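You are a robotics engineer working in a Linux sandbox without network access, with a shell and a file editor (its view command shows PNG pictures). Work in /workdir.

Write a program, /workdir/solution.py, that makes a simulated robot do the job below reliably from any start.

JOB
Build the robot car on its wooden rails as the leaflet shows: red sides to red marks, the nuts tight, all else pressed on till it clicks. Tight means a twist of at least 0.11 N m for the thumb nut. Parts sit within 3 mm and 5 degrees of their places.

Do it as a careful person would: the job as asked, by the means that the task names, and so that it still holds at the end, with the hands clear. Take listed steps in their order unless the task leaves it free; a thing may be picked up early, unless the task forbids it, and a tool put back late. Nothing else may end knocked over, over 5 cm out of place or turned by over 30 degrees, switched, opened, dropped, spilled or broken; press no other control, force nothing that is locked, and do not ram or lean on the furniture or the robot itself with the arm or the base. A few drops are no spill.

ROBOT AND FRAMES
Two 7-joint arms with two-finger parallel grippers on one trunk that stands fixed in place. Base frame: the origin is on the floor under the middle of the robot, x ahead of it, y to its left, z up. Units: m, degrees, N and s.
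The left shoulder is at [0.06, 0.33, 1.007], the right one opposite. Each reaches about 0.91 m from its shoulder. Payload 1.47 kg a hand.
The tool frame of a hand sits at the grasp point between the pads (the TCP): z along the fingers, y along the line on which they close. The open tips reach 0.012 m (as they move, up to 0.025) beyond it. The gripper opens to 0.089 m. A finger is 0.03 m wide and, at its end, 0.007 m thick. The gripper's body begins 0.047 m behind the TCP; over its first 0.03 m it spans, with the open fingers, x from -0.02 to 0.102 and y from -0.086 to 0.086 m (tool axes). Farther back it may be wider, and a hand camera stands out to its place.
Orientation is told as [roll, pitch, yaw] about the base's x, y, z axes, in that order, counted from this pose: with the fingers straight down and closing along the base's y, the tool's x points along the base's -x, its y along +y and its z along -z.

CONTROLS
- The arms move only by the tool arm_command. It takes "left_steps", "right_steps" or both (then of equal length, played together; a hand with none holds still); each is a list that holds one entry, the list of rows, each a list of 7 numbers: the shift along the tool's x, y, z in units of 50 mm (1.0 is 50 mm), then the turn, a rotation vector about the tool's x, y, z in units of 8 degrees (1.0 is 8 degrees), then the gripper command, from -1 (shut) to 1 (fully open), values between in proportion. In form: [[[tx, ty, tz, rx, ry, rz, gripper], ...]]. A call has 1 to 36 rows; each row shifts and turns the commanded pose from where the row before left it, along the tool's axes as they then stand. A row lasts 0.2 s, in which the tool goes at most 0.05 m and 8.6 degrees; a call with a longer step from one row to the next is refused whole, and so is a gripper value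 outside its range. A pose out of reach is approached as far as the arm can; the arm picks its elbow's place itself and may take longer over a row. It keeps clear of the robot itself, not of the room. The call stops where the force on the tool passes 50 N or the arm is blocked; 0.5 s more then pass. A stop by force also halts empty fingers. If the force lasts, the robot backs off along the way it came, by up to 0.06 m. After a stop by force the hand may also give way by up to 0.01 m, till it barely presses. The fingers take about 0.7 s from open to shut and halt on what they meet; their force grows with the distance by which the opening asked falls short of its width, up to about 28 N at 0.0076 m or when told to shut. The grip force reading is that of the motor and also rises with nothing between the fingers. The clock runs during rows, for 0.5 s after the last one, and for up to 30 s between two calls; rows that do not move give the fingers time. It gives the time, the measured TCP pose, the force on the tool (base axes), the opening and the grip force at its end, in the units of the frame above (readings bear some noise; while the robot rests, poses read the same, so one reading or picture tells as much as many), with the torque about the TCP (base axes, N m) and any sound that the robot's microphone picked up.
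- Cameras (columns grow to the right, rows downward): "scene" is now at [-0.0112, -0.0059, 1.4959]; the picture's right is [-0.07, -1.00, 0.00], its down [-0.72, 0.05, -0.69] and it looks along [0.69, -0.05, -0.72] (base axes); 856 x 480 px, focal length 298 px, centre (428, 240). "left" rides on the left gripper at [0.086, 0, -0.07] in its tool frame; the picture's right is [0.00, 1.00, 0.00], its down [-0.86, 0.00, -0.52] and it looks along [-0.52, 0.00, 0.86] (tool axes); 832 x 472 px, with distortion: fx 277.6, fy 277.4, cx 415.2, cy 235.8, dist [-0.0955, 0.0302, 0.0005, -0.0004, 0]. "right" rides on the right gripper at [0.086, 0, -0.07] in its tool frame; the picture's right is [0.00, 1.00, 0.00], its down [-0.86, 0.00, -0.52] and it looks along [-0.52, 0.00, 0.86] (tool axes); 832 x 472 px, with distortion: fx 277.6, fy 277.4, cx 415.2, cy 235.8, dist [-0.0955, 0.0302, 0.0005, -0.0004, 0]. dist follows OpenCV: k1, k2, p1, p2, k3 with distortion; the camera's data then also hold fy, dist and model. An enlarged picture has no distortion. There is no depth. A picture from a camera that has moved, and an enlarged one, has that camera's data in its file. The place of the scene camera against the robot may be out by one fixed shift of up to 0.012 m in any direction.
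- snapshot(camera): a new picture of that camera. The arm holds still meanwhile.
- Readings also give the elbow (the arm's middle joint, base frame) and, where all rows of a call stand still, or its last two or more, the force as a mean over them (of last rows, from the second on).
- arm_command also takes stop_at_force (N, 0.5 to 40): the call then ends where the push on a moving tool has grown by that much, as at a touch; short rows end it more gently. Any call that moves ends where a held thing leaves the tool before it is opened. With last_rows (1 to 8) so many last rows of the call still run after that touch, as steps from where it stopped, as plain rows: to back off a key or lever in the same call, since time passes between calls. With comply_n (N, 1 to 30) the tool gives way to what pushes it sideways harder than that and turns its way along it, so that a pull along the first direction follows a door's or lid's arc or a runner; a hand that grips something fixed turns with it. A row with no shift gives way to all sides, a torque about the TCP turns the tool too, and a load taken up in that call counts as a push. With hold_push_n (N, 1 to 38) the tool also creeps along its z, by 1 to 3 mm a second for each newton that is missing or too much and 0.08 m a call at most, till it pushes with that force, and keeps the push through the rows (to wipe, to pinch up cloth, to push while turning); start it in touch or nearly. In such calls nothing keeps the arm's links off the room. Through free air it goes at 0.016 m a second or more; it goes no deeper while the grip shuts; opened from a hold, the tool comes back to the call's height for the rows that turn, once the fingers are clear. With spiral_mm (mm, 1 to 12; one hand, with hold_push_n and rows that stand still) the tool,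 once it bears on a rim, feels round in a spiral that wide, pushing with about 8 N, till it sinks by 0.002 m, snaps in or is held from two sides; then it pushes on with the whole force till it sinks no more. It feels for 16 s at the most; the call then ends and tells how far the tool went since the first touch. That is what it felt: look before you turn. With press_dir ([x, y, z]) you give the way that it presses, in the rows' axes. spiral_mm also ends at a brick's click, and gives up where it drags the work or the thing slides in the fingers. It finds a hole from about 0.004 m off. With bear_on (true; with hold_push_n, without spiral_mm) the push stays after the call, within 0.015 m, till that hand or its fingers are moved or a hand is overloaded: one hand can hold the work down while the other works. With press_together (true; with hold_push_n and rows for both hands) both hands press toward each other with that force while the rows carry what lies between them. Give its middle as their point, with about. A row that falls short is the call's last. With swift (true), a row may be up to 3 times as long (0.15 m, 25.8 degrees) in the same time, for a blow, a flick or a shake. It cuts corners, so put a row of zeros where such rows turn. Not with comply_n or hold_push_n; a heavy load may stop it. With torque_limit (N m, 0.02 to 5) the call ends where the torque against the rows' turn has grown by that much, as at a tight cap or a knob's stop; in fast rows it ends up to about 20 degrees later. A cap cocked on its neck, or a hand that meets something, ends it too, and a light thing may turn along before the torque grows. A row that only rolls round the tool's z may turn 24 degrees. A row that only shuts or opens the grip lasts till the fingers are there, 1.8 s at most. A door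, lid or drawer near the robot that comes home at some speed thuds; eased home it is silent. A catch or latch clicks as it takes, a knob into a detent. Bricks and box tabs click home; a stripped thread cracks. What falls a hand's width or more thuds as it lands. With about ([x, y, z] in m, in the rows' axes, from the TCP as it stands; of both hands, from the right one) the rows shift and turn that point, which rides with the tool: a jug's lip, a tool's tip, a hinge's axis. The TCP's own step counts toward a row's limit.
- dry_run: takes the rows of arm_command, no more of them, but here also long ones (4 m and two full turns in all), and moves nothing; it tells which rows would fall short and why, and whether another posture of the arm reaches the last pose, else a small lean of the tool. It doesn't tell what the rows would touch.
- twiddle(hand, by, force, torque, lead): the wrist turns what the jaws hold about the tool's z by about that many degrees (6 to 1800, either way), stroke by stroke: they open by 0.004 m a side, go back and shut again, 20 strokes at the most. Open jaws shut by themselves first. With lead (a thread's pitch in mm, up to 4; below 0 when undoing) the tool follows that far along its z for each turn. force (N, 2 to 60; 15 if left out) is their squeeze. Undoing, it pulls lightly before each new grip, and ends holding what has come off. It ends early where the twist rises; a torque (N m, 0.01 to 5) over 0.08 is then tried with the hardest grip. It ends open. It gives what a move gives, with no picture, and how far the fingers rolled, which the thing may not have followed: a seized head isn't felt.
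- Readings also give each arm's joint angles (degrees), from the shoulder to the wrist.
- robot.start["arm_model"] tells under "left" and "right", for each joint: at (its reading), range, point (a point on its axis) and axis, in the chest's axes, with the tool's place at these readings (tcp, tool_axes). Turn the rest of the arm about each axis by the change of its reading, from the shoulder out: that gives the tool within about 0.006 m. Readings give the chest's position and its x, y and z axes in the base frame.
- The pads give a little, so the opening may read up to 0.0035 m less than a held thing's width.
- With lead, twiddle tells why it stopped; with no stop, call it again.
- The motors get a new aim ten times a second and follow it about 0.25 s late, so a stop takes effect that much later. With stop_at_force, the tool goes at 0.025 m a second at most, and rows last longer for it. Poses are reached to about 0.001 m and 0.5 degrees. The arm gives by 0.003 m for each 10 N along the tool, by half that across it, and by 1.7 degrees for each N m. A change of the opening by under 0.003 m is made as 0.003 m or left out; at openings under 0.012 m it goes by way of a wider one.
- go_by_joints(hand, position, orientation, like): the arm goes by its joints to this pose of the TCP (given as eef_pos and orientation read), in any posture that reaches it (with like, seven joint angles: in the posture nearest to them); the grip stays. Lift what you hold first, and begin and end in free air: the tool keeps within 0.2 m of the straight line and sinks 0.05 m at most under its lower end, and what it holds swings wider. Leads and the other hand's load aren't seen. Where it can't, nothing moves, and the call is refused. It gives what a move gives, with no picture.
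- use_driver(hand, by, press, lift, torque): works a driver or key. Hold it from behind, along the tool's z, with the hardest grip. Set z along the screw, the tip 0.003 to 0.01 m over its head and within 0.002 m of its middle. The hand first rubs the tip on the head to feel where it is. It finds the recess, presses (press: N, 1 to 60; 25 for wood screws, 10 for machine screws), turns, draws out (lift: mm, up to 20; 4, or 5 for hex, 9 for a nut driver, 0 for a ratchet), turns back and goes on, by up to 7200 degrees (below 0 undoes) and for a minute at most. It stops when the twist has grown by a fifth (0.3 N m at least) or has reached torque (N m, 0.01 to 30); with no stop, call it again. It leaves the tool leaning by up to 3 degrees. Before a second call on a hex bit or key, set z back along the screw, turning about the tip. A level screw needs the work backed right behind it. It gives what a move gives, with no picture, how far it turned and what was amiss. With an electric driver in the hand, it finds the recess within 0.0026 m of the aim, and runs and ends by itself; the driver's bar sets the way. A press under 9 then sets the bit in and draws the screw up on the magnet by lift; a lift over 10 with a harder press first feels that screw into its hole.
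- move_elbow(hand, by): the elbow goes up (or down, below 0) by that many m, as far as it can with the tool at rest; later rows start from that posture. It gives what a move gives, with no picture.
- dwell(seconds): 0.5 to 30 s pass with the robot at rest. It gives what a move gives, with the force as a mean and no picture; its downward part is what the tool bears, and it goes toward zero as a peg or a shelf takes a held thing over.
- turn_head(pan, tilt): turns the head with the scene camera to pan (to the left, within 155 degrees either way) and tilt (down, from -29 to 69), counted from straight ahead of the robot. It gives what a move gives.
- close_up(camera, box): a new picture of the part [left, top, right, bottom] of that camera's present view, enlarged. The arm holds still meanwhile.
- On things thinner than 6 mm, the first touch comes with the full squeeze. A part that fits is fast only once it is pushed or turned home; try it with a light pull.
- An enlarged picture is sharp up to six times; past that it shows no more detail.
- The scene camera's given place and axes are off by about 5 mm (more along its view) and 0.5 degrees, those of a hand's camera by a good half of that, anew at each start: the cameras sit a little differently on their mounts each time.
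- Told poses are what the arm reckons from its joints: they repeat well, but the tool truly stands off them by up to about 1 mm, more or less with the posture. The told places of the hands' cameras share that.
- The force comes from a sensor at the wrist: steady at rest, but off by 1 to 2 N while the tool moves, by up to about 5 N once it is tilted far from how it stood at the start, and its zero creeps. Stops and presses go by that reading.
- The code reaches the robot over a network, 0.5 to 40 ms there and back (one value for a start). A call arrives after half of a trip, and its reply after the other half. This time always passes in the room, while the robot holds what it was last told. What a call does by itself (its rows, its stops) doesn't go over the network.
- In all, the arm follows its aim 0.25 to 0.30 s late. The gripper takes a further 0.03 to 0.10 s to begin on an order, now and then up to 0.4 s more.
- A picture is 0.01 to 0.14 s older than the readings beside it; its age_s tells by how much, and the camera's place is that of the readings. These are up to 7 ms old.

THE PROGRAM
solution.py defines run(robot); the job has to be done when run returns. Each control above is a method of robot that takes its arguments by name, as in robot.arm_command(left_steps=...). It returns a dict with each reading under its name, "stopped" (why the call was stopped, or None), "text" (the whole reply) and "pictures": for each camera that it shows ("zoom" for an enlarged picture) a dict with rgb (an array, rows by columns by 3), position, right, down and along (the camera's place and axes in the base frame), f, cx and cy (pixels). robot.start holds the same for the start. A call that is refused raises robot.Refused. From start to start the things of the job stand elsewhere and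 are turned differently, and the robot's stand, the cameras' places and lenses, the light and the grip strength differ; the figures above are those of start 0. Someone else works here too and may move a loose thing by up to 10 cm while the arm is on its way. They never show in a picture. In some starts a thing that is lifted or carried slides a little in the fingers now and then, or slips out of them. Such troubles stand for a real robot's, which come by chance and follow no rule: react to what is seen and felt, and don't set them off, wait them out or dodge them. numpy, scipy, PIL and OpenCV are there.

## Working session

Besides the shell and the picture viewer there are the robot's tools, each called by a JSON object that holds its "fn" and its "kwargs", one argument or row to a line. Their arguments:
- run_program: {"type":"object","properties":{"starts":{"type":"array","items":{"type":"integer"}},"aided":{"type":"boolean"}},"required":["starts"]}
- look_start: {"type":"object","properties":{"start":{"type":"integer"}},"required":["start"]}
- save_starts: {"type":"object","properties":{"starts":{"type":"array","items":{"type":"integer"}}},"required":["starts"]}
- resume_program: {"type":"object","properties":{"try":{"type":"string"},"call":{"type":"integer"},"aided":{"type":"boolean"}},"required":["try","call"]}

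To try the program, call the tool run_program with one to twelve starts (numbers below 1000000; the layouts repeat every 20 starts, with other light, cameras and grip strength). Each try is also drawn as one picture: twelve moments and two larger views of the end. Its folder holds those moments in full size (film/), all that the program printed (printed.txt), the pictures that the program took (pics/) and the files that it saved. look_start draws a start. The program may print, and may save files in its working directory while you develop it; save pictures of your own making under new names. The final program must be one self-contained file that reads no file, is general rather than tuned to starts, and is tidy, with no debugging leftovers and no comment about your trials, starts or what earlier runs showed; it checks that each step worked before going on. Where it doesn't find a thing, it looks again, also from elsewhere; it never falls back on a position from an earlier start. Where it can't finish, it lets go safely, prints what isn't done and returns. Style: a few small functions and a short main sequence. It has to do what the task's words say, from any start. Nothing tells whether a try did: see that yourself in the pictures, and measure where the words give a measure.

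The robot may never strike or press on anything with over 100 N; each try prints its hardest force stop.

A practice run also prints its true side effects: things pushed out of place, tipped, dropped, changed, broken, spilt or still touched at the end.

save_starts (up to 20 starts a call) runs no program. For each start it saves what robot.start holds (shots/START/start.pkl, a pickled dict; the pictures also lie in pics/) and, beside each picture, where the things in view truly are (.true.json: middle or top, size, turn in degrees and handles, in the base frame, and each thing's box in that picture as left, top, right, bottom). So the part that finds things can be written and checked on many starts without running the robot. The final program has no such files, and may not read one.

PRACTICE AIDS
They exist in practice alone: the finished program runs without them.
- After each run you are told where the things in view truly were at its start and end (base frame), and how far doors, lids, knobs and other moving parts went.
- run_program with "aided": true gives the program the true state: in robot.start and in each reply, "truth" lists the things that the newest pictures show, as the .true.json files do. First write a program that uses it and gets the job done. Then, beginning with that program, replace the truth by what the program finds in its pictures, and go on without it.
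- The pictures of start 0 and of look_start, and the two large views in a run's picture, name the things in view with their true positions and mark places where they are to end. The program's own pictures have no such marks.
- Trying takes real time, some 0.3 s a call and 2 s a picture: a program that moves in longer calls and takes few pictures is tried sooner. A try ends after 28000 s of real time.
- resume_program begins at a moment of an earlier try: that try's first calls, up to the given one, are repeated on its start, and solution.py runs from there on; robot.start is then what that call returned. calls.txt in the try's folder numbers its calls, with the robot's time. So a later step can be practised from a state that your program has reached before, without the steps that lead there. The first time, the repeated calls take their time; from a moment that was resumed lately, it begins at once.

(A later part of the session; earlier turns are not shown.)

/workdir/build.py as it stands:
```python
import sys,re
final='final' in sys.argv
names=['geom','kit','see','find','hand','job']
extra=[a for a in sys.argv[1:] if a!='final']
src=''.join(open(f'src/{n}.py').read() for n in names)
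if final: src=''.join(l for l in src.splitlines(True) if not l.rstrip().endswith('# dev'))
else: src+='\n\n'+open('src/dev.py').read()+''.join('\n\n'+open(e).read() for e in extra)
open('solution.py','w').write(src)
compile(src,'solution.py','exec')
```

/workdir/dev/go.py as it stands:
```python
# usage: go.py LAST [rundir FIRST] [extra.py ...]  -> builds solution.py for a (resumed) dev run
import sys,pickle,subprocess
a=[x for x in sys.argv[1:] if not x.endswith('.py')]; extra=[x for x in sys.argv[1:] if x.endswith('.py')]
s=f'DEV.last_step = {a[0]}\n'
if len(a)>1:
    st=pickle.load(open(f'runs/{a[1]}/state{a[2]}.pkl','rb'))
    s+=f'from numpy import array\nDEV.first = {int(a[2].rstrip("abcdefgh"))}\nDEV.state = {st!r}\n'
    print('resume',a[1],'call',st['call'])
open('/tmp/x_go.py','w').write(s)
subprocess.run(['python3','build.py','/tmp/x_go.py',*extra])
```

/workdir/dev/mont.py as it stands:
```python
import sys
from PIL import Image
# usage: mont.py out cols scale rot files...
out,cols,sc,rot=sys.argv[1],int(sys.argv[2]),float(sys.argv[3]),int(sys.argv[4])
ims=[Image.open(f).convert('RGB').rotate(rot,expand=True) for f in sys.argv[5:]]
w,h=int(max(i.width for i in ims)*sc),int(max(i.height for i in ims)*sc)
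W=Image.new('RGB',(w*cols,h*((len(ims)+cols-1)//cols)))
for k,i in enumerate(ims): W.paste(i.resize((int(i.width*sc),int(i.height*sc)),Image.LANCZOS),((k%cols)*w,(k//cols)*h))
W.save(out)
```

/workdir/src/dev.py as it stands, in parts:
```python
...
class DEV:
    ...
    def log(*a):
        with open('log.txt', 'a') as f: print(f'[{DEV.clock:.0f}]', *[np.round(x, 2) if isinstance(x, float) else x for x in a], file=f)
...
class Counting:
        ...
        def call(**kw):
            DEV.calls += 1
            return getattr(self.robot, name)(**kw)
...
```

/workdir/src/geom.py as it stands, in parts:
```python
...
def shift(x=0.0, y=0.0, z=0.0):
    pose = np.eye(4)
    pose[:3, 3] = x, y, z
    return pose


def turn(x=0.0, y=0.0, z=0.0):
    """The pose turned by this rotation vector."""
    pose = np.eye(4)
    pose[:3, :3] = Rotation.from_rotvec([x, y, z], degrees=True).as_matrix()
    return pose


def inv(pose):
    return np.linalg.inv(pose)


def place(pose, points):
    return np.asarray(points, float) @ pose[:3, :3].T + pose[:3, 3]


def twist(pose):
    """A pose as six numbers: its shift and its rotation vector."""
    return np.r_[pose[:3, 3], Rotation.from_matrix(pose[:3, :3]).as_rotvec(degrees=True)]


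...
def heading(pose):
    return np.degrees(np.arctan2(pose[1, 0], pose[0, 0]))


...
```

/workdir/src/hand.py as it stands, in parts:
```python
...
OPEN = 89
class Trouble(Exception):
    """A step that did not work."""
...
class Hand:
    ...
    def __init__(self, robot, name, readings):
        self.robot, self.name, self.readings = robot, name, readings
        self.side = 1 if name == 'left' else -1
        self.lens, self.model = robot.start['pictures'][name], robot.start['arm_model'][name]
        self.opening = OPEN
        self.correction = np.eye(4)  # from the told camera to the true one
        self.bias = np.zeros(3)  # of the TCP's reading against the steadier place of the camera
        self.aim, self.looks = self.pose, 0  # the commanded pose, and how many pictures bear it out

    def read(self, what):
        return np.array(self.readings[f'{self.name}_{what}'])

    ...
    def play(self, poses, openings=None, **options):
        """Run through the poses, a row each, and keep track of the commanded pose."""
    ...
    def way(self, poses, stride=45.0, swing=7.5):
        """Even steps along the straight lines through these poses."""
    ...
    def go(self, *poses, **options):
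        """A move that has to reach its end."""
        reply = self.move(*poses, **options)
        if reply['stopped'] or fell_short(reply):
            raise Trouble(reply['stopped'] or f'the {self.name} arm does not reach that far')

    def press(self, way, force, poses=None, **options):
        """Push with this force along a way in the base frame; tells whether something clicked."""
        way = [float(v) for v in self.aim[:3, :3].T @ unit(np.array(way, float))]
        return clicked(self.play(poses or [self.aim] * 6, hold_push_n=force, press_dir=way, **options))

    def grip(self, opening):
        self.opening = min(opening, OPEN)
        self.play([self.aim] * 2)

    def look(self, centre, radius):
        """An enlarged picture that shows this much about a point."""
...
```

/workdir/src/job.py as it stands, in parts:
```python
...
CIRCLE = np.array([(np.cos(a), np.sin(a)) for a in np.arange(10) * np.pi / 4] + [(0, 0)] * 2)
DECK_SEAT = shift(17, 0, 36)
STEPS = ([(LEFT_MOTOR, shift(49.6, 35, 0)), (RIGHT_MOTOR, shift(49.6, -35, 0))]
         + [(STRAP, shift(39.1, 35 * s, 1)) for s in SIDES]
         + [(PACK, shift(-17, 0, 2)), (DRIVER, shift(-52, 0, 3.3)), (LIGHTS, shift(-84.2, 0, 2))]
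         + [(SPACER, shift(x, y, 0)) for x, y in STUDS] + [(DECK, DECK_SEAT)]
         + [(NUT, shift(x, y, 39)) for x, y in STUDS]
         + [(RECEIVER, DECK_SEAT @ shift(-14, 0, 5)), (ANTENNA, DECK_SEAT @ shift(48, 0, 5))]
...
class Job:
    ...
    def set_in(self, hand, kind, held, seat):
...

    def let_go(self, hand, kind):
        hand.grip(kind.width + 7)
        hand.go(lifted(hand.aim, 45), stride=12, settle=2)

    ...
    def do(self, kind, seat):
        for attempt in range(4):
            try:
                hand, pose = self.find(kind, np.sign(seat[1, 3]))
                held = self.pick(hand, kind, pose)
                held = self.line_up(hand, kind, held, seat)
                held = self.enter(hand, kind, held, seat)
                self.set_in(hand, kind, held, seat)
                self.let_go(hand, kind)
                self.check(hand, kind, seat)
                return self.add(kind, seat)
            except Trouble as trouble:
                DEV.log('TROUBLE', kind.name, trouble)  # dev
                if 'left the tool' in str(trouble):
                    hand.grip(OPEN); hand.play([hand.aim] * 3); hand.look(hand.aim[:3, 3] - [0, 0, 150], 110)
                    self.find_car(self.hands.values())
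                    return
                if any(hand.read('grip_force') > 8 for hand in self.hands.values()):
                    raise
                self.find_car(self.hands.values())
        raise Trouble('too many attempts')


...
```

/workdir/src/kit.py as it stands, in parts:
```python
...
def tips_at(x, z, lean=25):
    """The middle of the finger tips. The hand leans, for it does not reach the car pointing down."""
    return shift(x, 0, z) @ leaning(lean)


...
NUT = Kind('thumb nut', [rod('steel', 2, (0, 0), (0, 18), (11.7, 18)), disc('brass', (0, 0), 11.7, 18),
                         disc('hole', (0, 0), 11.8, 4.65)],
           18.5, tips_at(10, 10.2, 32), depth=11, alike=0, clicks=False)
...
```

```bash
cd /workdir && grep -h gripped runs/0{09,11}_start*/log.txt | awk '{print $4}' | sort | uniq -c | tr '\n' ' '; cat > /tmp/x_nut5.py <<'EOF'
def hook(job):
    kind, seat = STEPS[13]
    hand = job.hands[-1]
    DEV.quiet = True
    def at(yaw, short=1.0, grasp=NUT.grasp): return job.car @ seat @ turn(z=yaw) @ shift(z=short) @ grasp
    def now(): return heading(inv(job.car @ seat) @ hand.aim @ inv(NUT.grasp))
    def truth():
        rep = hand.robot.close_up(camera='right', box=[300, 200, 500, 313])
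        return [t for t in rep['truth'] if 'nut' in t['name'] and t['centre'][2] > 0.81][0]['yaw']
    def T(): return float(hand.read('wrist_torque')[2])
    def steps(yaw, n, **kw):
        out = []
        for k in range(1, n + 1):
            hand.play([at(yaw - 3 * k, **kw)] * 2); out.append(T())
        return np.array(out)
    def back(yaw, **kw):
        hand.grip(26)
        hand.play([at(y, 2.5) for y in np.linspace(now(), yaw, 13)] + [at(yaw, **kw)] * 2)
        hand.looks = 0; hand.look(place(job.car @ seat, kind.centre), 30)
        hand.play([at(yaw, **kw)] * 2)
    back(45)
    DEV.log('open steps', steps(45, 14))
    back(20, short=5); hand.grip(0)
    for s in np.arange(4, -6, -1.5):
        hand.play([at(20, s)] * 3); DEV.log('push', s, twist(inv(job.car @ seat) @ hand.pose @ inv(NUT.grasp))[:3], hand.read('wrist_force'))
        if twist(inv(job.car @ seat) @ hand.pose @ inv(NUT.grasp))[2] < 0.5: break
    hand.play([at(20, 2)] * 3)
    for name, kw in [('plain', {}), ('plain', {}), ('corner', dict(grasp=shift(x=3.5) @ NUT.grasp, short=0)), ('middle', dict(grasp=shift(x=-4) @ NUT.grasp, short=0)),
                     ('lean45', dict(grasp=tips_at(11, 12.2, 45) @ shift(z=-25.06), short=0))]:
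        back(55, **kw); hand.grip(0); t0 = T()
        hand.play([at(y, **kw) for y in np.arange(47, -2, -8)]); t1 = T(); a = truth()
        DEV.log(name, t0, t1, a, steps(-1, 8, **kw), hand.read('wrist_force'), truth())
    back(55); hand.grip(0)
    hand.play([at(y) for y in np.arange(35, -26, -20)] + [at(-25)], swift=True); DEV.log('swift', T(), truth())
    hand.grip(26)
DEV.hook = hook
EOF
python3 dev/go.py 11 016_start3 12b /tmp/x_nut5.py
```

```text
      1 27.1       1 27.3       1 27.4       8 27.5       4 27.6       5 27.7      11 27.8       6 27.9       8 28.0       6 28.1       6 28.2       3 28.3       3 28.4       1 28.5       1 28.6 resume 016_start3 call 452
```

{"fn": "resume_program", "kwargs": {
  "try": "016_start3",
  "call": 452,
  "aided": true
}}

```text
start 3: the program crashed; ended at 776 s after 97 calls; force stops 0; side effects: none; picture: runs/020_start3/film.png
truly, at the start (base frame, m): gear motor middle [0.606, 0.085, 0.762], turned 177.0 degrees; gear motor middle [0.606, -0.195, 0.762], turned 3.0 degrees; long spacer middle [0.712, 0.08, 0.769], turned -90.0 degrees; long spacer middle [0.712, -0.19, 0.769], turned -90.0 degrees; long spacer middle [0.712, 0.13, 0.769], turned -90.0 degrees; long spacer middle [0.712, -0.24, 0.769], turned -90.0 degrees; upper deck middle [0.774, 0.235, 0.77], turned -90.0 degrees; motor strap middle [0.587, 0.15, 0.763], turned -90.0 degrees; motor strap middle [0.587, -0.26, 0.763], turned -90.0 degrees; green power pack middle [0.652, -0.27, 0.765], turned -90.0 degrees; motor driver unit middle [0.652, 0.16, 0.764], turned -90.0 degrees; headlight bar middle [0.586, -0.355, 0.764], turned -90.0 degrees; thumb nut middle [0.747, -0.32, 0.757], turned -90.0 degrees; thumb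 nut middle [0.747, -0.37, 0.757], turned -90.0 degrees; thumb nut middle [0.697, -0.32, 0.757], turned -90.0 degrees; thumb nut middle [0.697, -0.37, 0.757], turned -90.0 degrees
truly, at the end (base frame, m): gear motor middle [0.755, -0.015, 0.795], turned -123.0 degrees; long spacer middle [0.672, -0.01, 0.802], turned -90.0 degrees; long spacer middle [0.8, -0.017, 0.802], turned -92.0 degrees; long spacer middle [0.671, -0.099, 0.802], turned -90.0 degrees; upper deck middle [0.735, -0.054, 0.827], turned -90.0 degrees; motor strap middle [0.758, -0.02, 0.798], turned -90.0 degrees; motor driver unit middle [0.667, -0.054, 0.799], turned -90.0 degrees; headlight bar middle [0.634, -0.054, 0.798], turned -90.0 degrees; thumb nut middle [0.747, -0.32, 0.757], turned -90.0 degrees; thumb nut middle [0.799, -0.093, 0.829], turned -114.0 degrees; thumb nut middle [0.698, -0.32, 0.757], turned -90.0 degrees; thumb nut middle [0.698, -0.37, 0.757], turned -90.0 degrees; grey receiver unit middle [0.613, 0.24, 0.761], turned -90.0 degrees; stub aerial middle [0.818, -0.345, 0.795], turned -90.0 degrees; car wheel middle [0.808, 0.094, 0.782], turned 0.0 degrees; car wheel middle [0.808, -0.204, 0.782], turned -180.0 degrees
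Traceback (most recent call last):
  File "solution.py", line 929, in run
    if DEV.hook: return DEV.hook(job)
                        ~~~~~~~~^^^^^
  File "solution.py", line 975, in hook
    back(55, **kw); hand.grip(0); t0 = T()
    ~~~~^^^^^^^^^^
  File "solution.py", line 963, in back
    hand.play([at(y, 2.5) for y in np.linspace(now(), yaw, 13)] + [at(yaw, **kw)] * 2)
    ~~~~~~~~~^^^^^^^^^^^^^^^^^^^^^^^^^^^^^^^^^^^^^^^^^^^^^^^^^^^^^^^^^^^^^^^^^^^^^^^^^
  File "solution.py", line 544, in play
    reply = self.robot.arm_command(**{self.name + '_steps': [rows]}, **options)
  File "solution.py", line 910, in call
    return getattr(self.robot, name)(**kw)
           ~~~~~~~~~~~~~~~~~~~~~~~~~^^^^^^
Refused: row 14 steps farther than a row can; nothing moved
```

```bash
cd /workdir && cat runs/020_start3/log.txt | cut -c1-300 | tr -s ' ' | sed 's/None//g' ; tail -5 runs/020_start3/printed.txt
```

```text
[689] open steps [ 0.01 -0.01 0. -0.02 -0.01 -0.02 -0.01 -0.02 -0.02 -0.04 0. -0.03 0. -0.03]
[697] push 4.0 [ 0.11 -0.42 4.83] [0.1 0.1 1.5]
[698] push 2.5 [ 0.11 -0.42 4.83] [-0.6 -0.1 3. ]
[699] push 1.0 [ 0.18 -0.44 4.83] [-1.8 -0.4 4.9]
[700] push -0.5 [ 0.18 -0.44 4.83] [-2.4 -0.6 6.1]
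[702] push -2.0 [ 0.23 -0.42 4.84] [-3.8 -1.2 8. ]
[703] push -3.5 [ 0.38 -0.4 4.84] [-4.3 -1.3 9. ]
[704] push -5.0 [ 0.38 -0.3 4.74] [-5.6 -1.7 11. ]
[722] plain 0.03 0.15 -104.0 [0.14 0.06 0.07 0.09 0.12 0.07 0.09 0.04] [ 2.6 -2.8 -0.2] -106.0
[738] plain 0.04 0.12 -107.0 [0.14 0.14 0.14 0.09 0.12 0.09 0.08 0.02] [-0.6 -2.6 -0.2] -109.0
[755] corner 0.03 0.08 -110.0 [0.12 0.12 0.14 0.12 0.09 0.08 0.09 0.09] [ 2.6 -3.3 -0.3] -112.0
[774] middle -0.01 -0.04 -112.0 [0.04 0.1 0.03 0.15 0.14 0.07 0.07 0.11] [-0.3 -0.1 -1.1] -114.0
           ~~~~~~~~~~~~^^
Refused: row 14 steps farther than a row can; nothing moved
```

```bash
cd /workdir
python3 - <<'EOF'
s=open('src/job.py').read()
s=s.replace('''    def let_go(self, hand, kind):''','''    def stroke(self, hand, arc, calls):
        """Swing back with open fingers, grip the nut and turn it along the arc; gives the twist after each call."""
        hand.grip(NUT.width + 8)
        hand.play(hand.way(arc[::-4], swing=17) + [arc[0]] * 2, swift=True)
        hand.aim = hand.pose
        hand.play([arc[0]] * 2, [hand.opening, 0])
        hand.opening = 0
        if abs(hand.gap - NUT.width) > 2.5:
            raise Trouble('the thumb nut is not between the fingers')
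        twists = []
        for rows in calls:
            hand.play(rows)
            twists.append(hand.read('wrist_torque')[2])
        DEV.log('  stroke', np.array(twists), hand.read('wrist_force'), hand.gap, (hand.pose - hand.aim)[:3, 3])  # dev
        return twists

    def screw(self, hand, seat):
        """Run a nut down in strokes about its stud, then measure in short steps how tight it is."""
        stud = self.car @ seat @ shift(z=1.2)
        ahead = np.degrees(np.arctan2(*(stud[:3, 3] - hand.shoulder)[1::-1])) - heading(stud)
        for half in 64, 56, 48, 40, 32, 24, 16:
            arc = [stud @ turn(z=ahead - yaw) @ NUT.grasp for yaw in range(-half, half + 1, 4)]
            if hand.reaches(arc[::4]):
                break
        arc, twists = arc[2:-2], []
        DEV.log('  screw', ahead, half)  # dev
        hand.grip(NUT.width + 8)
        hand.go(arc[len(arc) // 2])
        while len(twists) * 4 * len(arc) < 12 * 360:
            twists += self.stroke(hand, arc, [arc[2::2]])
            if twists[-1] - np.median(twists) > 0.05:
                steps = self.stroke(hand, arc, [arc[2:-10:2]] + [[pose] * 2 for pose in arc[-10:]])
                if np.sort(steps)[-3:].mean() - np.median(twists) > TIGHT:
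                    return
        raise Trouble('the thumb nut does not get tight')

    def let_go(self, hand, kind):''')
s=s.replace('''                self.set_in(hand, kind, held, seat)
''','''                self.set_in(hand, kind, held, seat)
                if kind is NUT:
                    self.screw(hand, seat)
''')
s=s.replace("DECK_SEAT = shift","TIGHT = 0.125  # N m\nDECK_SEAT = shift",1)
open('src/job.py','w').write(s)
s=open('src/hand.py').read()
s=s.replace('''    def press(self''','''    def reaches(self, poses):
        reply = self.robot.dry_run(**{self.name + '_steps': [self.rows(poses)]})
        return 'every row is in reach' in reply['text']

    def press(self''')
s=s.replace('''        self.opening = OPEN
''','''        self.shoulder = np.array([60, 330 * self.side, 1007])
        self.opening = OPEN
''',1)
open('src/hand.py','w').write(s)
EOF
python3 dev/go.py 19 013_start3 12
```

```text
resume 013_start3 call 294
```

{"fn": "resume_program", "kwargs": {
  "try": "013_start3",
  "call": 294
}}

```text
start 3: the program ran to its end; ended at 1387 s after 558 calls; force stops 0; side effects: rv aerial is still touched; picture: runs/021_start3/film.png
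truly, at the start (base frame, m): gear motor middle [0.606, 0.085, 0.762], turned 177.0 degrees; gear motor middle [0.606, -0.195, 0.762], turned 3.0 degrees; long spacer middle [0.712, 0.08, 0.769], turned -90.0 degrees; long spacer middle [0.712, -0.19, 0.769], turned -90.0 degrees; long spacer middle [0.712, 0.13, 0.769], turned -90.0 degrees; long spacer middle [0.712, -0.24, 0.769], turned -90.0 degrees; upper deck middle [0.774, 0.235, 0.77], turned -90.0 degrees; motor strap middle [0.587, 0.15, 0.763], turned -90.0 degrees; motor strap middle [0.587, -0.26, 0.763], turned -90.0 degrees; green power pack middle [0.652, -0.27, 0.765], turned -90.0 degrees; motor driver unit middle [0.652, 0.16, 0.764], turned -90.0 degrees; headlight bar middle [0.586, -0.355, 0.764], turned -90.0 degrees; thumb nut middle [0.747, -0.32, 0.757], turned -90.0 degrees; thumb nut middle [0.747, -0.37, 0.757], turned -90.0 degrees; thumb nut middle [0.697, -0.32, 0.757], turned -90.0 degrees; thumb nut middle [0.697, -0.37, 0.757], turned -90.0 degrees
truly, at the end (base frame, m): gear motor middle [0.756, -0.014, 0.795], turned -121.0 degrees; gear motor middle [0.756, -0.094, 0.795], turned -60.0 degrees; long spacer middle [0.672, -0.01, 0.802], turned -90.0 degrees; long spacer middle [0.8, -0.093, 0.802], turned -91.0 degrees; long spacer middle [0.8, -0.016, 0.802], turned -92.0 degrees; long spacer middle [0.672, -0.1, 0.802], turned -90.0 degrees; upper deck middle [0.736, -0.054, 0.827], turned -90.0 degrees; motor strap middle [0.758, -0.02, 0.798], turned -90.0 degrees; motor strap middle [0.758, -0.09, 0.798], turned -90.0 degrees; green power pack middle [0.702, -0.055, 0.799], turned -90.0 degrees; motor driver unit middle [0.667, -0.055, 0.799], turned -90.0 degrees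; headlight bar middle [0.635, -0.055, 0.798], turned -90.0 degrees; thumb nut middle [0.8, -0.093, 0.829], turned -134.0 degrees; thumb nut middle [0.8, -0.017, 0.829], turned -125.0 degrees; thumb nut middle [0.672, -0.1, 0.829], turned -128.0 degrees; thumb nut middle [0.672, -0.01, 0.829], turned -131.0 degrees
FAILED 17 antenna the antenna is not seen in the fingers
```

```bash
cd /workdir && L=runs/021_start3/log.txt; awk '/stroke/{n++; if (length($0)>95) print n, $0; else {split($0,a,"[][]"); printf "%s ", a[4]}; next} /===/{n=0} {print}' $L | grep -v " look \|find \|gripped" | cut -c1-220 | tr -s ' ' | sed 's/in row.*//'
```

```text
[0] === 12 call 294 wall 19
[417] sight 5 slid [-0.71 -0.08 0.82 0.03 1.07 0.03] 0.95 car [720.09 -53.33 784.18 0.02 -0.22 -0.19] 0.93 off [-0.06 -1.66 22.76 0. 1.17 0.24]
[419] sight 6 slid [-0.04 -0.01 0.22 0. 0.28 0.01] 0.98 car [720.02 -53.5 784.28 0.02 -0.17 -0.17] 0.88 off [ 0.17 -0.09 14.59 0.05 0.41 -0.27]
[422] r {'stop_at_force': 2.5} [797.65 -15.88 862.69] F [ 0. 0. -0.5] T [-0.07 0.02 -0.03] gap 18.9 
[422] short [-0.06 -0.24 8.81] 0.6
[425] r {'hold_push_n': 3.5} [797.55 -16.28 857.89] F [-2.3 -2. 3.4] T [-0.2 0.13 -0.06] gap 18.9 {}
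[425] short [-0.12 -0.69 4.02] 1.2
[428] r {'stop_at_force': 4} [797.55 -16.38 857.89] F [0.4 0. 0.3] T [-0.13 0.01 -0.06] gap 18.9 
[428] short [-0.07 -0.74 4.02 0.01 -0.08 -0.19]
[428] screw 23.15 48
-0.05 -0.05 -0.03 -0.02 -0.06 -0.05 -0.01 -0.01 -0.03 -0.02 -0.03 0.01 0. 0. -0.02 -0.01 0.02 0.01 -0.02 -0.05 0. 0. 0.01 0.02 -0.02 -0.04 0.08 28 [643] stroke [0.09 0.11 0.09 0.1 0.08 0.14 0.11 0.09 0.06 0.05 0.05] [
[646] check 7 [ 0.35 -0.32 1.44 0.21 0.27 -0.06] 0.86 car [719.8 -54.06 783.05 0. -0.35 0.04] 0.96
[646] === 13 call 443 wall 448
[662] sight 12 slid [-0.06 -0.13 0.19 0.01 0.11 0.08] 0.97 car [720.07 -54.51 784.28 0.01 -0.14 0.13] 0.94 off [-0.08 0.04 24.17 0.32 -0.18 -0.21]
[664] sight 13 slid [ 0.02 0. -0.07 0. -0.16 0.01] 0.98 car [719.9 -54.81 784.35 0. -0.16 0.21] 0.9 off [ 0.04 0.29 14. -0.2 0.18 -0.28]
[668] r {'stop_at_force': 2.5} [797.85 -92.65 864.6 ] F [ 0.2 0.1 -0.7] T [-0.03 -0.02 0. ] gap 18.9 
[668] short [ 0.07 -0.41 9.68] 0.6
[671] r {'hold_push_n': 3.5} [797.85 -92.25 858.2 ] F [-1.7 0.8 3.2] T [-0.09 0.04 -0.02] gap 18.9 {}
[671] short [ 0.11 -0. 3.29] 1.2
[673] r {'stop_at_force': 4} [797.85 -92.25 858.2 ] F [0.1 0.3 0. ] T [-0.03 -0.06 0.01] gap 18.9 
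[673] short [ 0.11 -0. 3.29 -0.25 0.21 -0.18]
[673] screw 17.56 64
-0.02 0. -0.03 -0.03 0.01 0.04 0. -0.01 -0.02 -0.05 -0.06 -0.1 -0.01 -0.03 0. -0.02 -0.02 -0.04 0.03 0.05 21 [863] stroke [0.07 0.11 0.11 0.09 0.11 0.04 0.03 0.05 0.07 0.13 0.13] [-0.6 -2.5 0.5] 18.9 [-0.52 -0.06 -0.5
[867] check 14 [ 0.08 -0.34 0.91 0.22 0.07 0.02] 0.95 car [719.96 -54.66 784.14 -0.06 -0.05 0.05] 1.0
[867] === 14 call 562 wall 723
[884] sight 19 slid [-0.72 -0.07 0.47 0.01 0.97 0.06] 0.93 car [721.29 -54.35 783.82 0.05 0.09 0.08] 0.54 off [-1.92 -1.23 25.48 0.05 0.6 0.09]
[887] car 20 left 0.81 [719.77 -55.53 783.96 -0.02 -0.03 -0.12] 0.83
[891] sight 21 slid [-0.41 -0. -0.14 0.04 0.04 -0.04] 0.92 car [721.14 -54.53 782.98 0.04 0.01 -0.16] 0.65 off [-2.41 -0.58 23.66 0.26 0.01 0.03]
[893] sight 22 slid [-0.04 0.05 0.01 0.01 0.22 -0.02] 0.89 car [721.3 -54.53 782.83 0.03 0. -0.25] 0.87 off [ 0.12 -0.47 14.21 -0.22 0.21 0.08]
[896] r {'stop_at_force': 2.5} [671.87 -8.81 865.7 ] F [0.8 0.1 0.5] T [-0.04 0.09 -0.02] gap 18.9 
[896] short [-0.04 0.33 12.77] 0.6
[899] r {'hold_push_n': 3.5} [671.97 -8.71 865.7 ] F [ 0.1 -0.2 3.4] T [-0.04 0.12 -0.01] gap 18.9 {}
[899] short [ 0.12 0.48 12.77] 1.2
[902] r {'hold_push_n': 3.5} [670.57 -9.61 858.6 ] F [-2.4 0.2 -0.3] T [-0.08 0.1 -0.04] gap 18.9 {}
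[902] short [-1.44 -0.2 5.66] 1.8
[903] r {'stop_at_force': 6} [670.57 -9.61 858.6 ] F [-3. -0.1 0.6] T [-0.09 0.09 -0.06] gap 18.9 
[904] r {'stop_at_force': 4} [670.47 -9.61 858.6 ] F [-0.3 0.6 0.1] T [-0.07 0.08 -0.05] gap 18.9 
[904] short [-1.43 -0.16 5.67 0.28 0.34 0.12]
[904] screw 27.81 64
-0.04 -0.01 -0.04 -0.03 -0.07 -0.05 -0.03 -0.02 -0.07 -0.05 -0.06 -0.03 -0.02 -0.04 -0.04 -0.02 -0.04 -0.04 0. 0.2 21 [1093] stroke [-0.01 0.09 0.13 0.11 0.14 0.15 0.08 0.06 0. 0.07 -0.04] [ 0.5 -2.3 -0.1] 1
[1097] check 23 [ 0.45 -0.24 2.23 0.26 0.45 -0.05] 0.86 car [719.9 -54.55 782.93 0.04 -0.11 -0.43] 0.83
[1097] === 15 call 686 wall 995
[1113] sight 28 slid [-0.79 -0.05 0.8 0.03 1.4 0.02] 0.96 car [721.87 -54.28 782.94 0.02 -0. -0.38] 0.71 off [-1.18 -0.08 24.07 0.03 1.56 0.17]
[1115] sight 29 slid [-0.02 0. 0.06 0.01 0.15 0. ] 0.98 car [721.82 -54.3 782.97 0. 0. -0.39] 0.86 off [ 0.35 -0.39 14.05 0.14 0.19 0.19]
[1118] r {'stop_at_force': 2.5} [671.38 -98.94 864.3 ] F [0.5 0.3 0.6] T [-0.06 0.06 -0.04] gap 18.5 
[1118] short [ 0.24 -0. 11.83] 0.6
[1121] r {'hold_push_n': 3.5} [672.08 -98.74 864.4 ] F [ 1. -0.2 3.3] T [-0.01 0.04 0. ] gap 18.5 {}
[1121] short [ 1.04 0.24 11.94] 1.2
[1124] r {'hold_push_n': 3.5} [670.48 -99.24 857.4 ] F [ 0.1 0. -0.6] T [0.04 0.17 0. ] gap 18.5 {}
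[1124] short [-1.03 -0.47 4.89] 1.8
[1126] r {'stop_at_force': 4} [670.38 -99.24 857.4 ] F [0.3 0.1 0.4] T [ 0.03 0.09 -0.01] gap 18.5 
[1126] short [-1.03 -0.47 4.9 -0.22 0.35 0.15]
[1126] screw 20.99 64
-0.04 -0.04 -0.05 -0.05 -0.04 -0.06 -0.03 -0.07 -0.06 -0.02 -0.03 -0.04 -0.03 -0.03 -0.04 -0.06 -0.04 -0.04 -0.04 0.04 21 [1312] stroke [0.06 0.1 0.1 0.09 0.08 0.02 0.02 0.12 0.2 0.15 0.07] [ 2.2 -3.3 -0.5] 18.9 [-0
[1315] check 30 [ 0.14 -0.08 1. 0.12 0.21 0.04] 0.93 car [720.2 -55.07 783.22 -0. -0.14 -0.39] 0.87
[1315] === 16 call 806 wall 1253
[1331] sight 35 slid [ 0.86 0.03 -0.28 0.05 -0.24 0.02] 0.99 car [721.25 -55.64 783.87 0.02 0.05 -0.32] 0.82 off [ 1.03 0.93 20.24 -0.11 -0.28 -0.26]
[1333] sight 36 slid [ 0.01 -0. 0.02 0.01 -0.03 -0.05] 0.98 car [720.76 -55.6 784.08 0.02 0.11 -0.33] 0.98 off [ 0.91 -0.03 12.25 -0.11 0.15 0.22]
[1336] l {'stop_at_force': 2.5} [718.93 -55.75 876.24] F [1.6 0.2 1.2] T [ 0. 0.25 -0.01] gap 24.1 
[1336] short [-0.01 -0.24 10.21] 0.6
[1339] l {'hold_push_n': 3.5} [718.93 -55.55 876.24] F [1.4 0.5 3.9] T [ 0. 0.33 -0.03] gap 24.1 {}
[1339] short [-0.01 -0.04 10.21] 1.2
[1342] l {'hold_push_n': 3.5} [718.73 -55.85 876.34] F [1.8 0. 3.1] T [-0.07 0.26 -0.03] gap 24.1 {}
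[1342] short [ 0.15 -0.38 10.36] 1.8
[1345] l {'hold_push_n': 3.5} [719.53 -55.35 875.94] F [ 3.7 -0.7 2.8] T [-0.06 0.15 -0.03] gap 24.1 {}
[1345] short [1.09 0.49 9.98] 2.4
[1348] l {'hold_push_n': 3.5} [719.73 -55.15 875.64] F [ 6. -1. 2.4] T [-0.13 0.12 0.01] gap 24.1 {}
[1348] short [0.93 0.34 9.63] None
[1350] sight 37 slid [-0.07 0.01 -0.08 0.02 0.18 -0.01] 0.98 car [720.95 -55. 783.97 0.02 0.06 -0.07] 0.83 off [-0.78 0.06 11.63 -0.03 0.33 -0.38]
[1353] l {'stop_at_force': 2.5} [718.11 -55.6 876.22] F [1. 0.8 1.5] T [-0.03 0.24 -0.04] gap 24.1 
[1353] short [-0.97 -0.64 10.22] 0.6
[1356] l {'hold_push_n': 3.5} [718.91 -55.7 876.12] F [0.8 0.5 3.7] T [ 0.05 0.3 -0.02] gap 24.1 {}
[1356] short [-0.17 -0.74 10.12] 1.2
[1359] l {'hold_push_n': 3.5} [718.21 -54.8 876.22] F [1.4 1.2 2.1] T [-0.05 0.25 -0.06] gap 24.1 {}
[1359] short [-0.58 0.27 10.25] 1.8
[1362] l {'hold_push_n': 3.5} [719.71 -54.7 868.82] F [ 4.7 -0.1 0.9] T [-0.06 0.15 -0.07] gap 24.1 {}
[1362] short [1.28 0.24 2.9 ] 2.4
[1364] l {'hold_push_n': 14} [719.91 -55.2 866.52] F [-1.5 4.2 13.2] T [ 0.07 0.28 -0.07] gap 24.1 {}
[1364] short [ 1.7 -0.33 0.63 -0.21 -0.75 0.1 ]
[1365] l {'hold_push_n': 22} [719.91 -55.3 865.82] F [-4.2 6.2 21.8] T [ 0.24 0.49 -0.04] gap 24.1 {'heard': 'snap'}
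[1365] short [ 1.85 -0.35 -0.05 -0.12 -0.95 0.24]
[1369] check 38 [ 0.25 0.09 0.42 0.31 -0.24 -0. ] 1.0 car [722.41 -55.33 784. 0.03 0. 0.09] 1.0
[1369] === 17 call 838 wall 1311
[1385] sight 43 slid [-0.38 0.04 -0.4 -0.12 0.03 0.02] 1.0 car [719.97 -53.76 782.45 -0.01 -0.2 -0.11] 0.94 off [ 0.35 -1.23 22.52 0.19 0.08 0.31]
[1387] sight 44 slid [ 0. 0. -0. -0. -0. -0.] 0.0 car [720.16 -53.87 782.46 -0.01 -0.24 -0.06] 0.96 off [ 0.38 -0.23 12.08 -0.3 0. -0.23]
[1387] TROUBLE antenna the antenna is not seen in the fingers
[1387] FAILED 17 antenna the antenna is not seen in the fingers
```

```bash
cd /workdir && R=runs/021_start3; python3 dev/mont.py /tmp/m.png 2 0.9 180 $R/v022.jpg $R/v036.jpg $R/v038.jpg $R/v042.jpg $R/v043.jpg $R/v044.jpg; cat dev/measure.py | head -60; grep -n -i -A8 "deck" dev/models.py | head -40
```

```text
import sys,glob,json,pickle; sys.path[:0]=['dev','src']
from geom import *
import cam, models
from PIL import Image
np.set_printoptions(precision=2,suppress=True,linewidth=200)
class V:
    def __init__(s,f):
        c=cam.load(f); s.name=f; s.hand=c['hand']; s.f,s.c=c['f'],np.array([c['cx'],c['cy']]); s.rgb=c['rgb']; s.state=c['state']
        s.im=cv2.GaussianBlur(c['rgb'].astype(np.float32),(0,0),1.0)
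        s.T0=np.eye(4); s.T0[:3,:3]=Rotation.from_matrix(np.array([c['right'],c['down'],c['along']]).T).as_matrix(); s.T0[:3,3]=np.array(c['position'])*1000
        s.key=(s.hand,)+tuple(np.round(s.T0[:3,3]/3))
    def pix(s,T,X):
        q=place(inv(T),X); return q[...,:2]/q[...,2:]*s.f+s.c-0.5
def measure(v,T,S,pose,w):
    """T camera pose; returns per-sample (solid,i,j,t,m,X,s)"""
    C=inv(pose)@T; eye=C[:3,3]; px=np.linalg.norm(eye)/v.f
    out=[]
    for k,so in enumerate(S):
        if so.colour=='steel': continue
        X,m=so.outline(eye,max(6*px,0.8))
        if not len(X): continue
        d=np.linalg.norm(X-eye,axis=1); ok=np.ones(len(X),bool)
        for off in(-.5,.5):
            rays=unit(X+m*off-eye)
            Dm=np.array([o.depth(eye,rays) if o is not so else d*np.inf for o in S])
            ok&=Dm.min(0)>d-.6-so.fillet*.5
        behind=np.array([o.colour for o in S]+['none'])[np.where(np.isfinite(Dm.min(0)),Dm.argmin(0),len(S))]
        ok&=behind!=so.colour
        out+=[(k,i,j,t,*mm,*x) for i,j,t,mm,x,o in zip(*so.dev,m,X,ok) if o]
    M=np.array(out); m=M[:,4:7]; X=M[:,7:10]
    n=int(2*w/px)+3; s=np.arange(-n,n+1)*px
    tg=unit(np.cross(m,X-eye))
    uv=v.pix(C,X[:,None,None]+m[:,None,None]*s[None,:,None,None]+tg[:,None,None]*(np.array([-2,0,2])*px)[None,None,:,None]).astype(np.float32)
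    ins=((uv>2)&(uv<np.array(v.im.shape[1::-1])-3)).all((1,2,3))
    pr=cv2.remap(v.im,uv[...,0].reshape(len(X),-1),uv[...,1].reshape(len(X),-1),cv2.INTER_LINEAR).reshape(len(X),len(s),3,3).mean(2)
    g=np.linalg.norm(pr[:,2:]-pr[:,:-2],axis=2)/2; s=s[1:-1]
    peak=np.zeros_like(g); peak[:,1:-1]=np.where((g[:,1:-1]>=g[:,2:])&(g[:,1:-1]>g[:,:-2]),g[:,1:-1],0)
    k=(np.sqrt(peak)*np.exp(-s**2/2/w**2)).argmax(1).clip(1,len(s)-2); r=np.arange(len(X))
    a,b,c=g[r,k-1],g[r,k],g[r,k+1]
    off=s[k]+px*np.clip(.5*(a-c)/(a-2*b+c-1e-9),-.5,.5)
    ok=ins&(b>4)
    return M[ok],off[ok],C
class Params(dict):
    def __call__(s,k,d): return s.setdefault(k,float(d))
def draw(v,T,S,pose,w=.4):
    M,off,C=measure(v,T,S,pose,w); im=v.rgb.copy()
    for (u,vv),o in zip(v.pix(C,M[:,7:10]),off): cv2.circle(im,(int(round(u)),int(round(vv))),1,(255,0,255) if abs(o)<.25 else (255,0,0),-1)
    return im
def solve(items,HE,PV,ws,fixed={},dims=True,he=True):
    """items: list of dict(model,P,pose,views,prior)"""
    for w in ws:
        idx={}
        def slot(k,n=1):
            if k not in idx: idx[k]=(sum(b for a,b in idx.values()),n)
            return idx[k][0]
        rows=[]
        for n,it in enumerate(items):
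            P=it['P']; S=it['fn'](P); dS={}
            if dims:
                for k in list(P):
52:def deck(P):
53-    t=P('t',3)
54-    S=[box('blue',P('d',148),P('w',108),(0,t)),box('black',(P('m0',-39),P('m1',12)),P('mw',31),(t,P('mh',13))),
55-       box('black',(P('a0',41),P('a1',54)),P('aw',13),(t,P('ah',15)))]
56-    return S+[rod('black',2,(x,s*y),(t,P('b',4.8)),(t+.05,P('b',4.8))) for s in(1,-1) for x,y in((P('rx',64),P('ry',38)),(P('fx',-64),P('fy',45)))]
57-def wheel(P):
58-    # axis along y, hub towards +y, origin at the tyre's middle
59-    D=P('D',62);w=P('w',26);R=P('R',49)
60-    return [rod('black',1,(0,0),(-w/2,P('De',52)),(-P('w2',24)/2,P('D2',58)),(-P('w3',16)/2,D),(P('w3',16)/2,D),(P('w2',24)/2,P('D2',58)),(w/2,P('De',52))),
```

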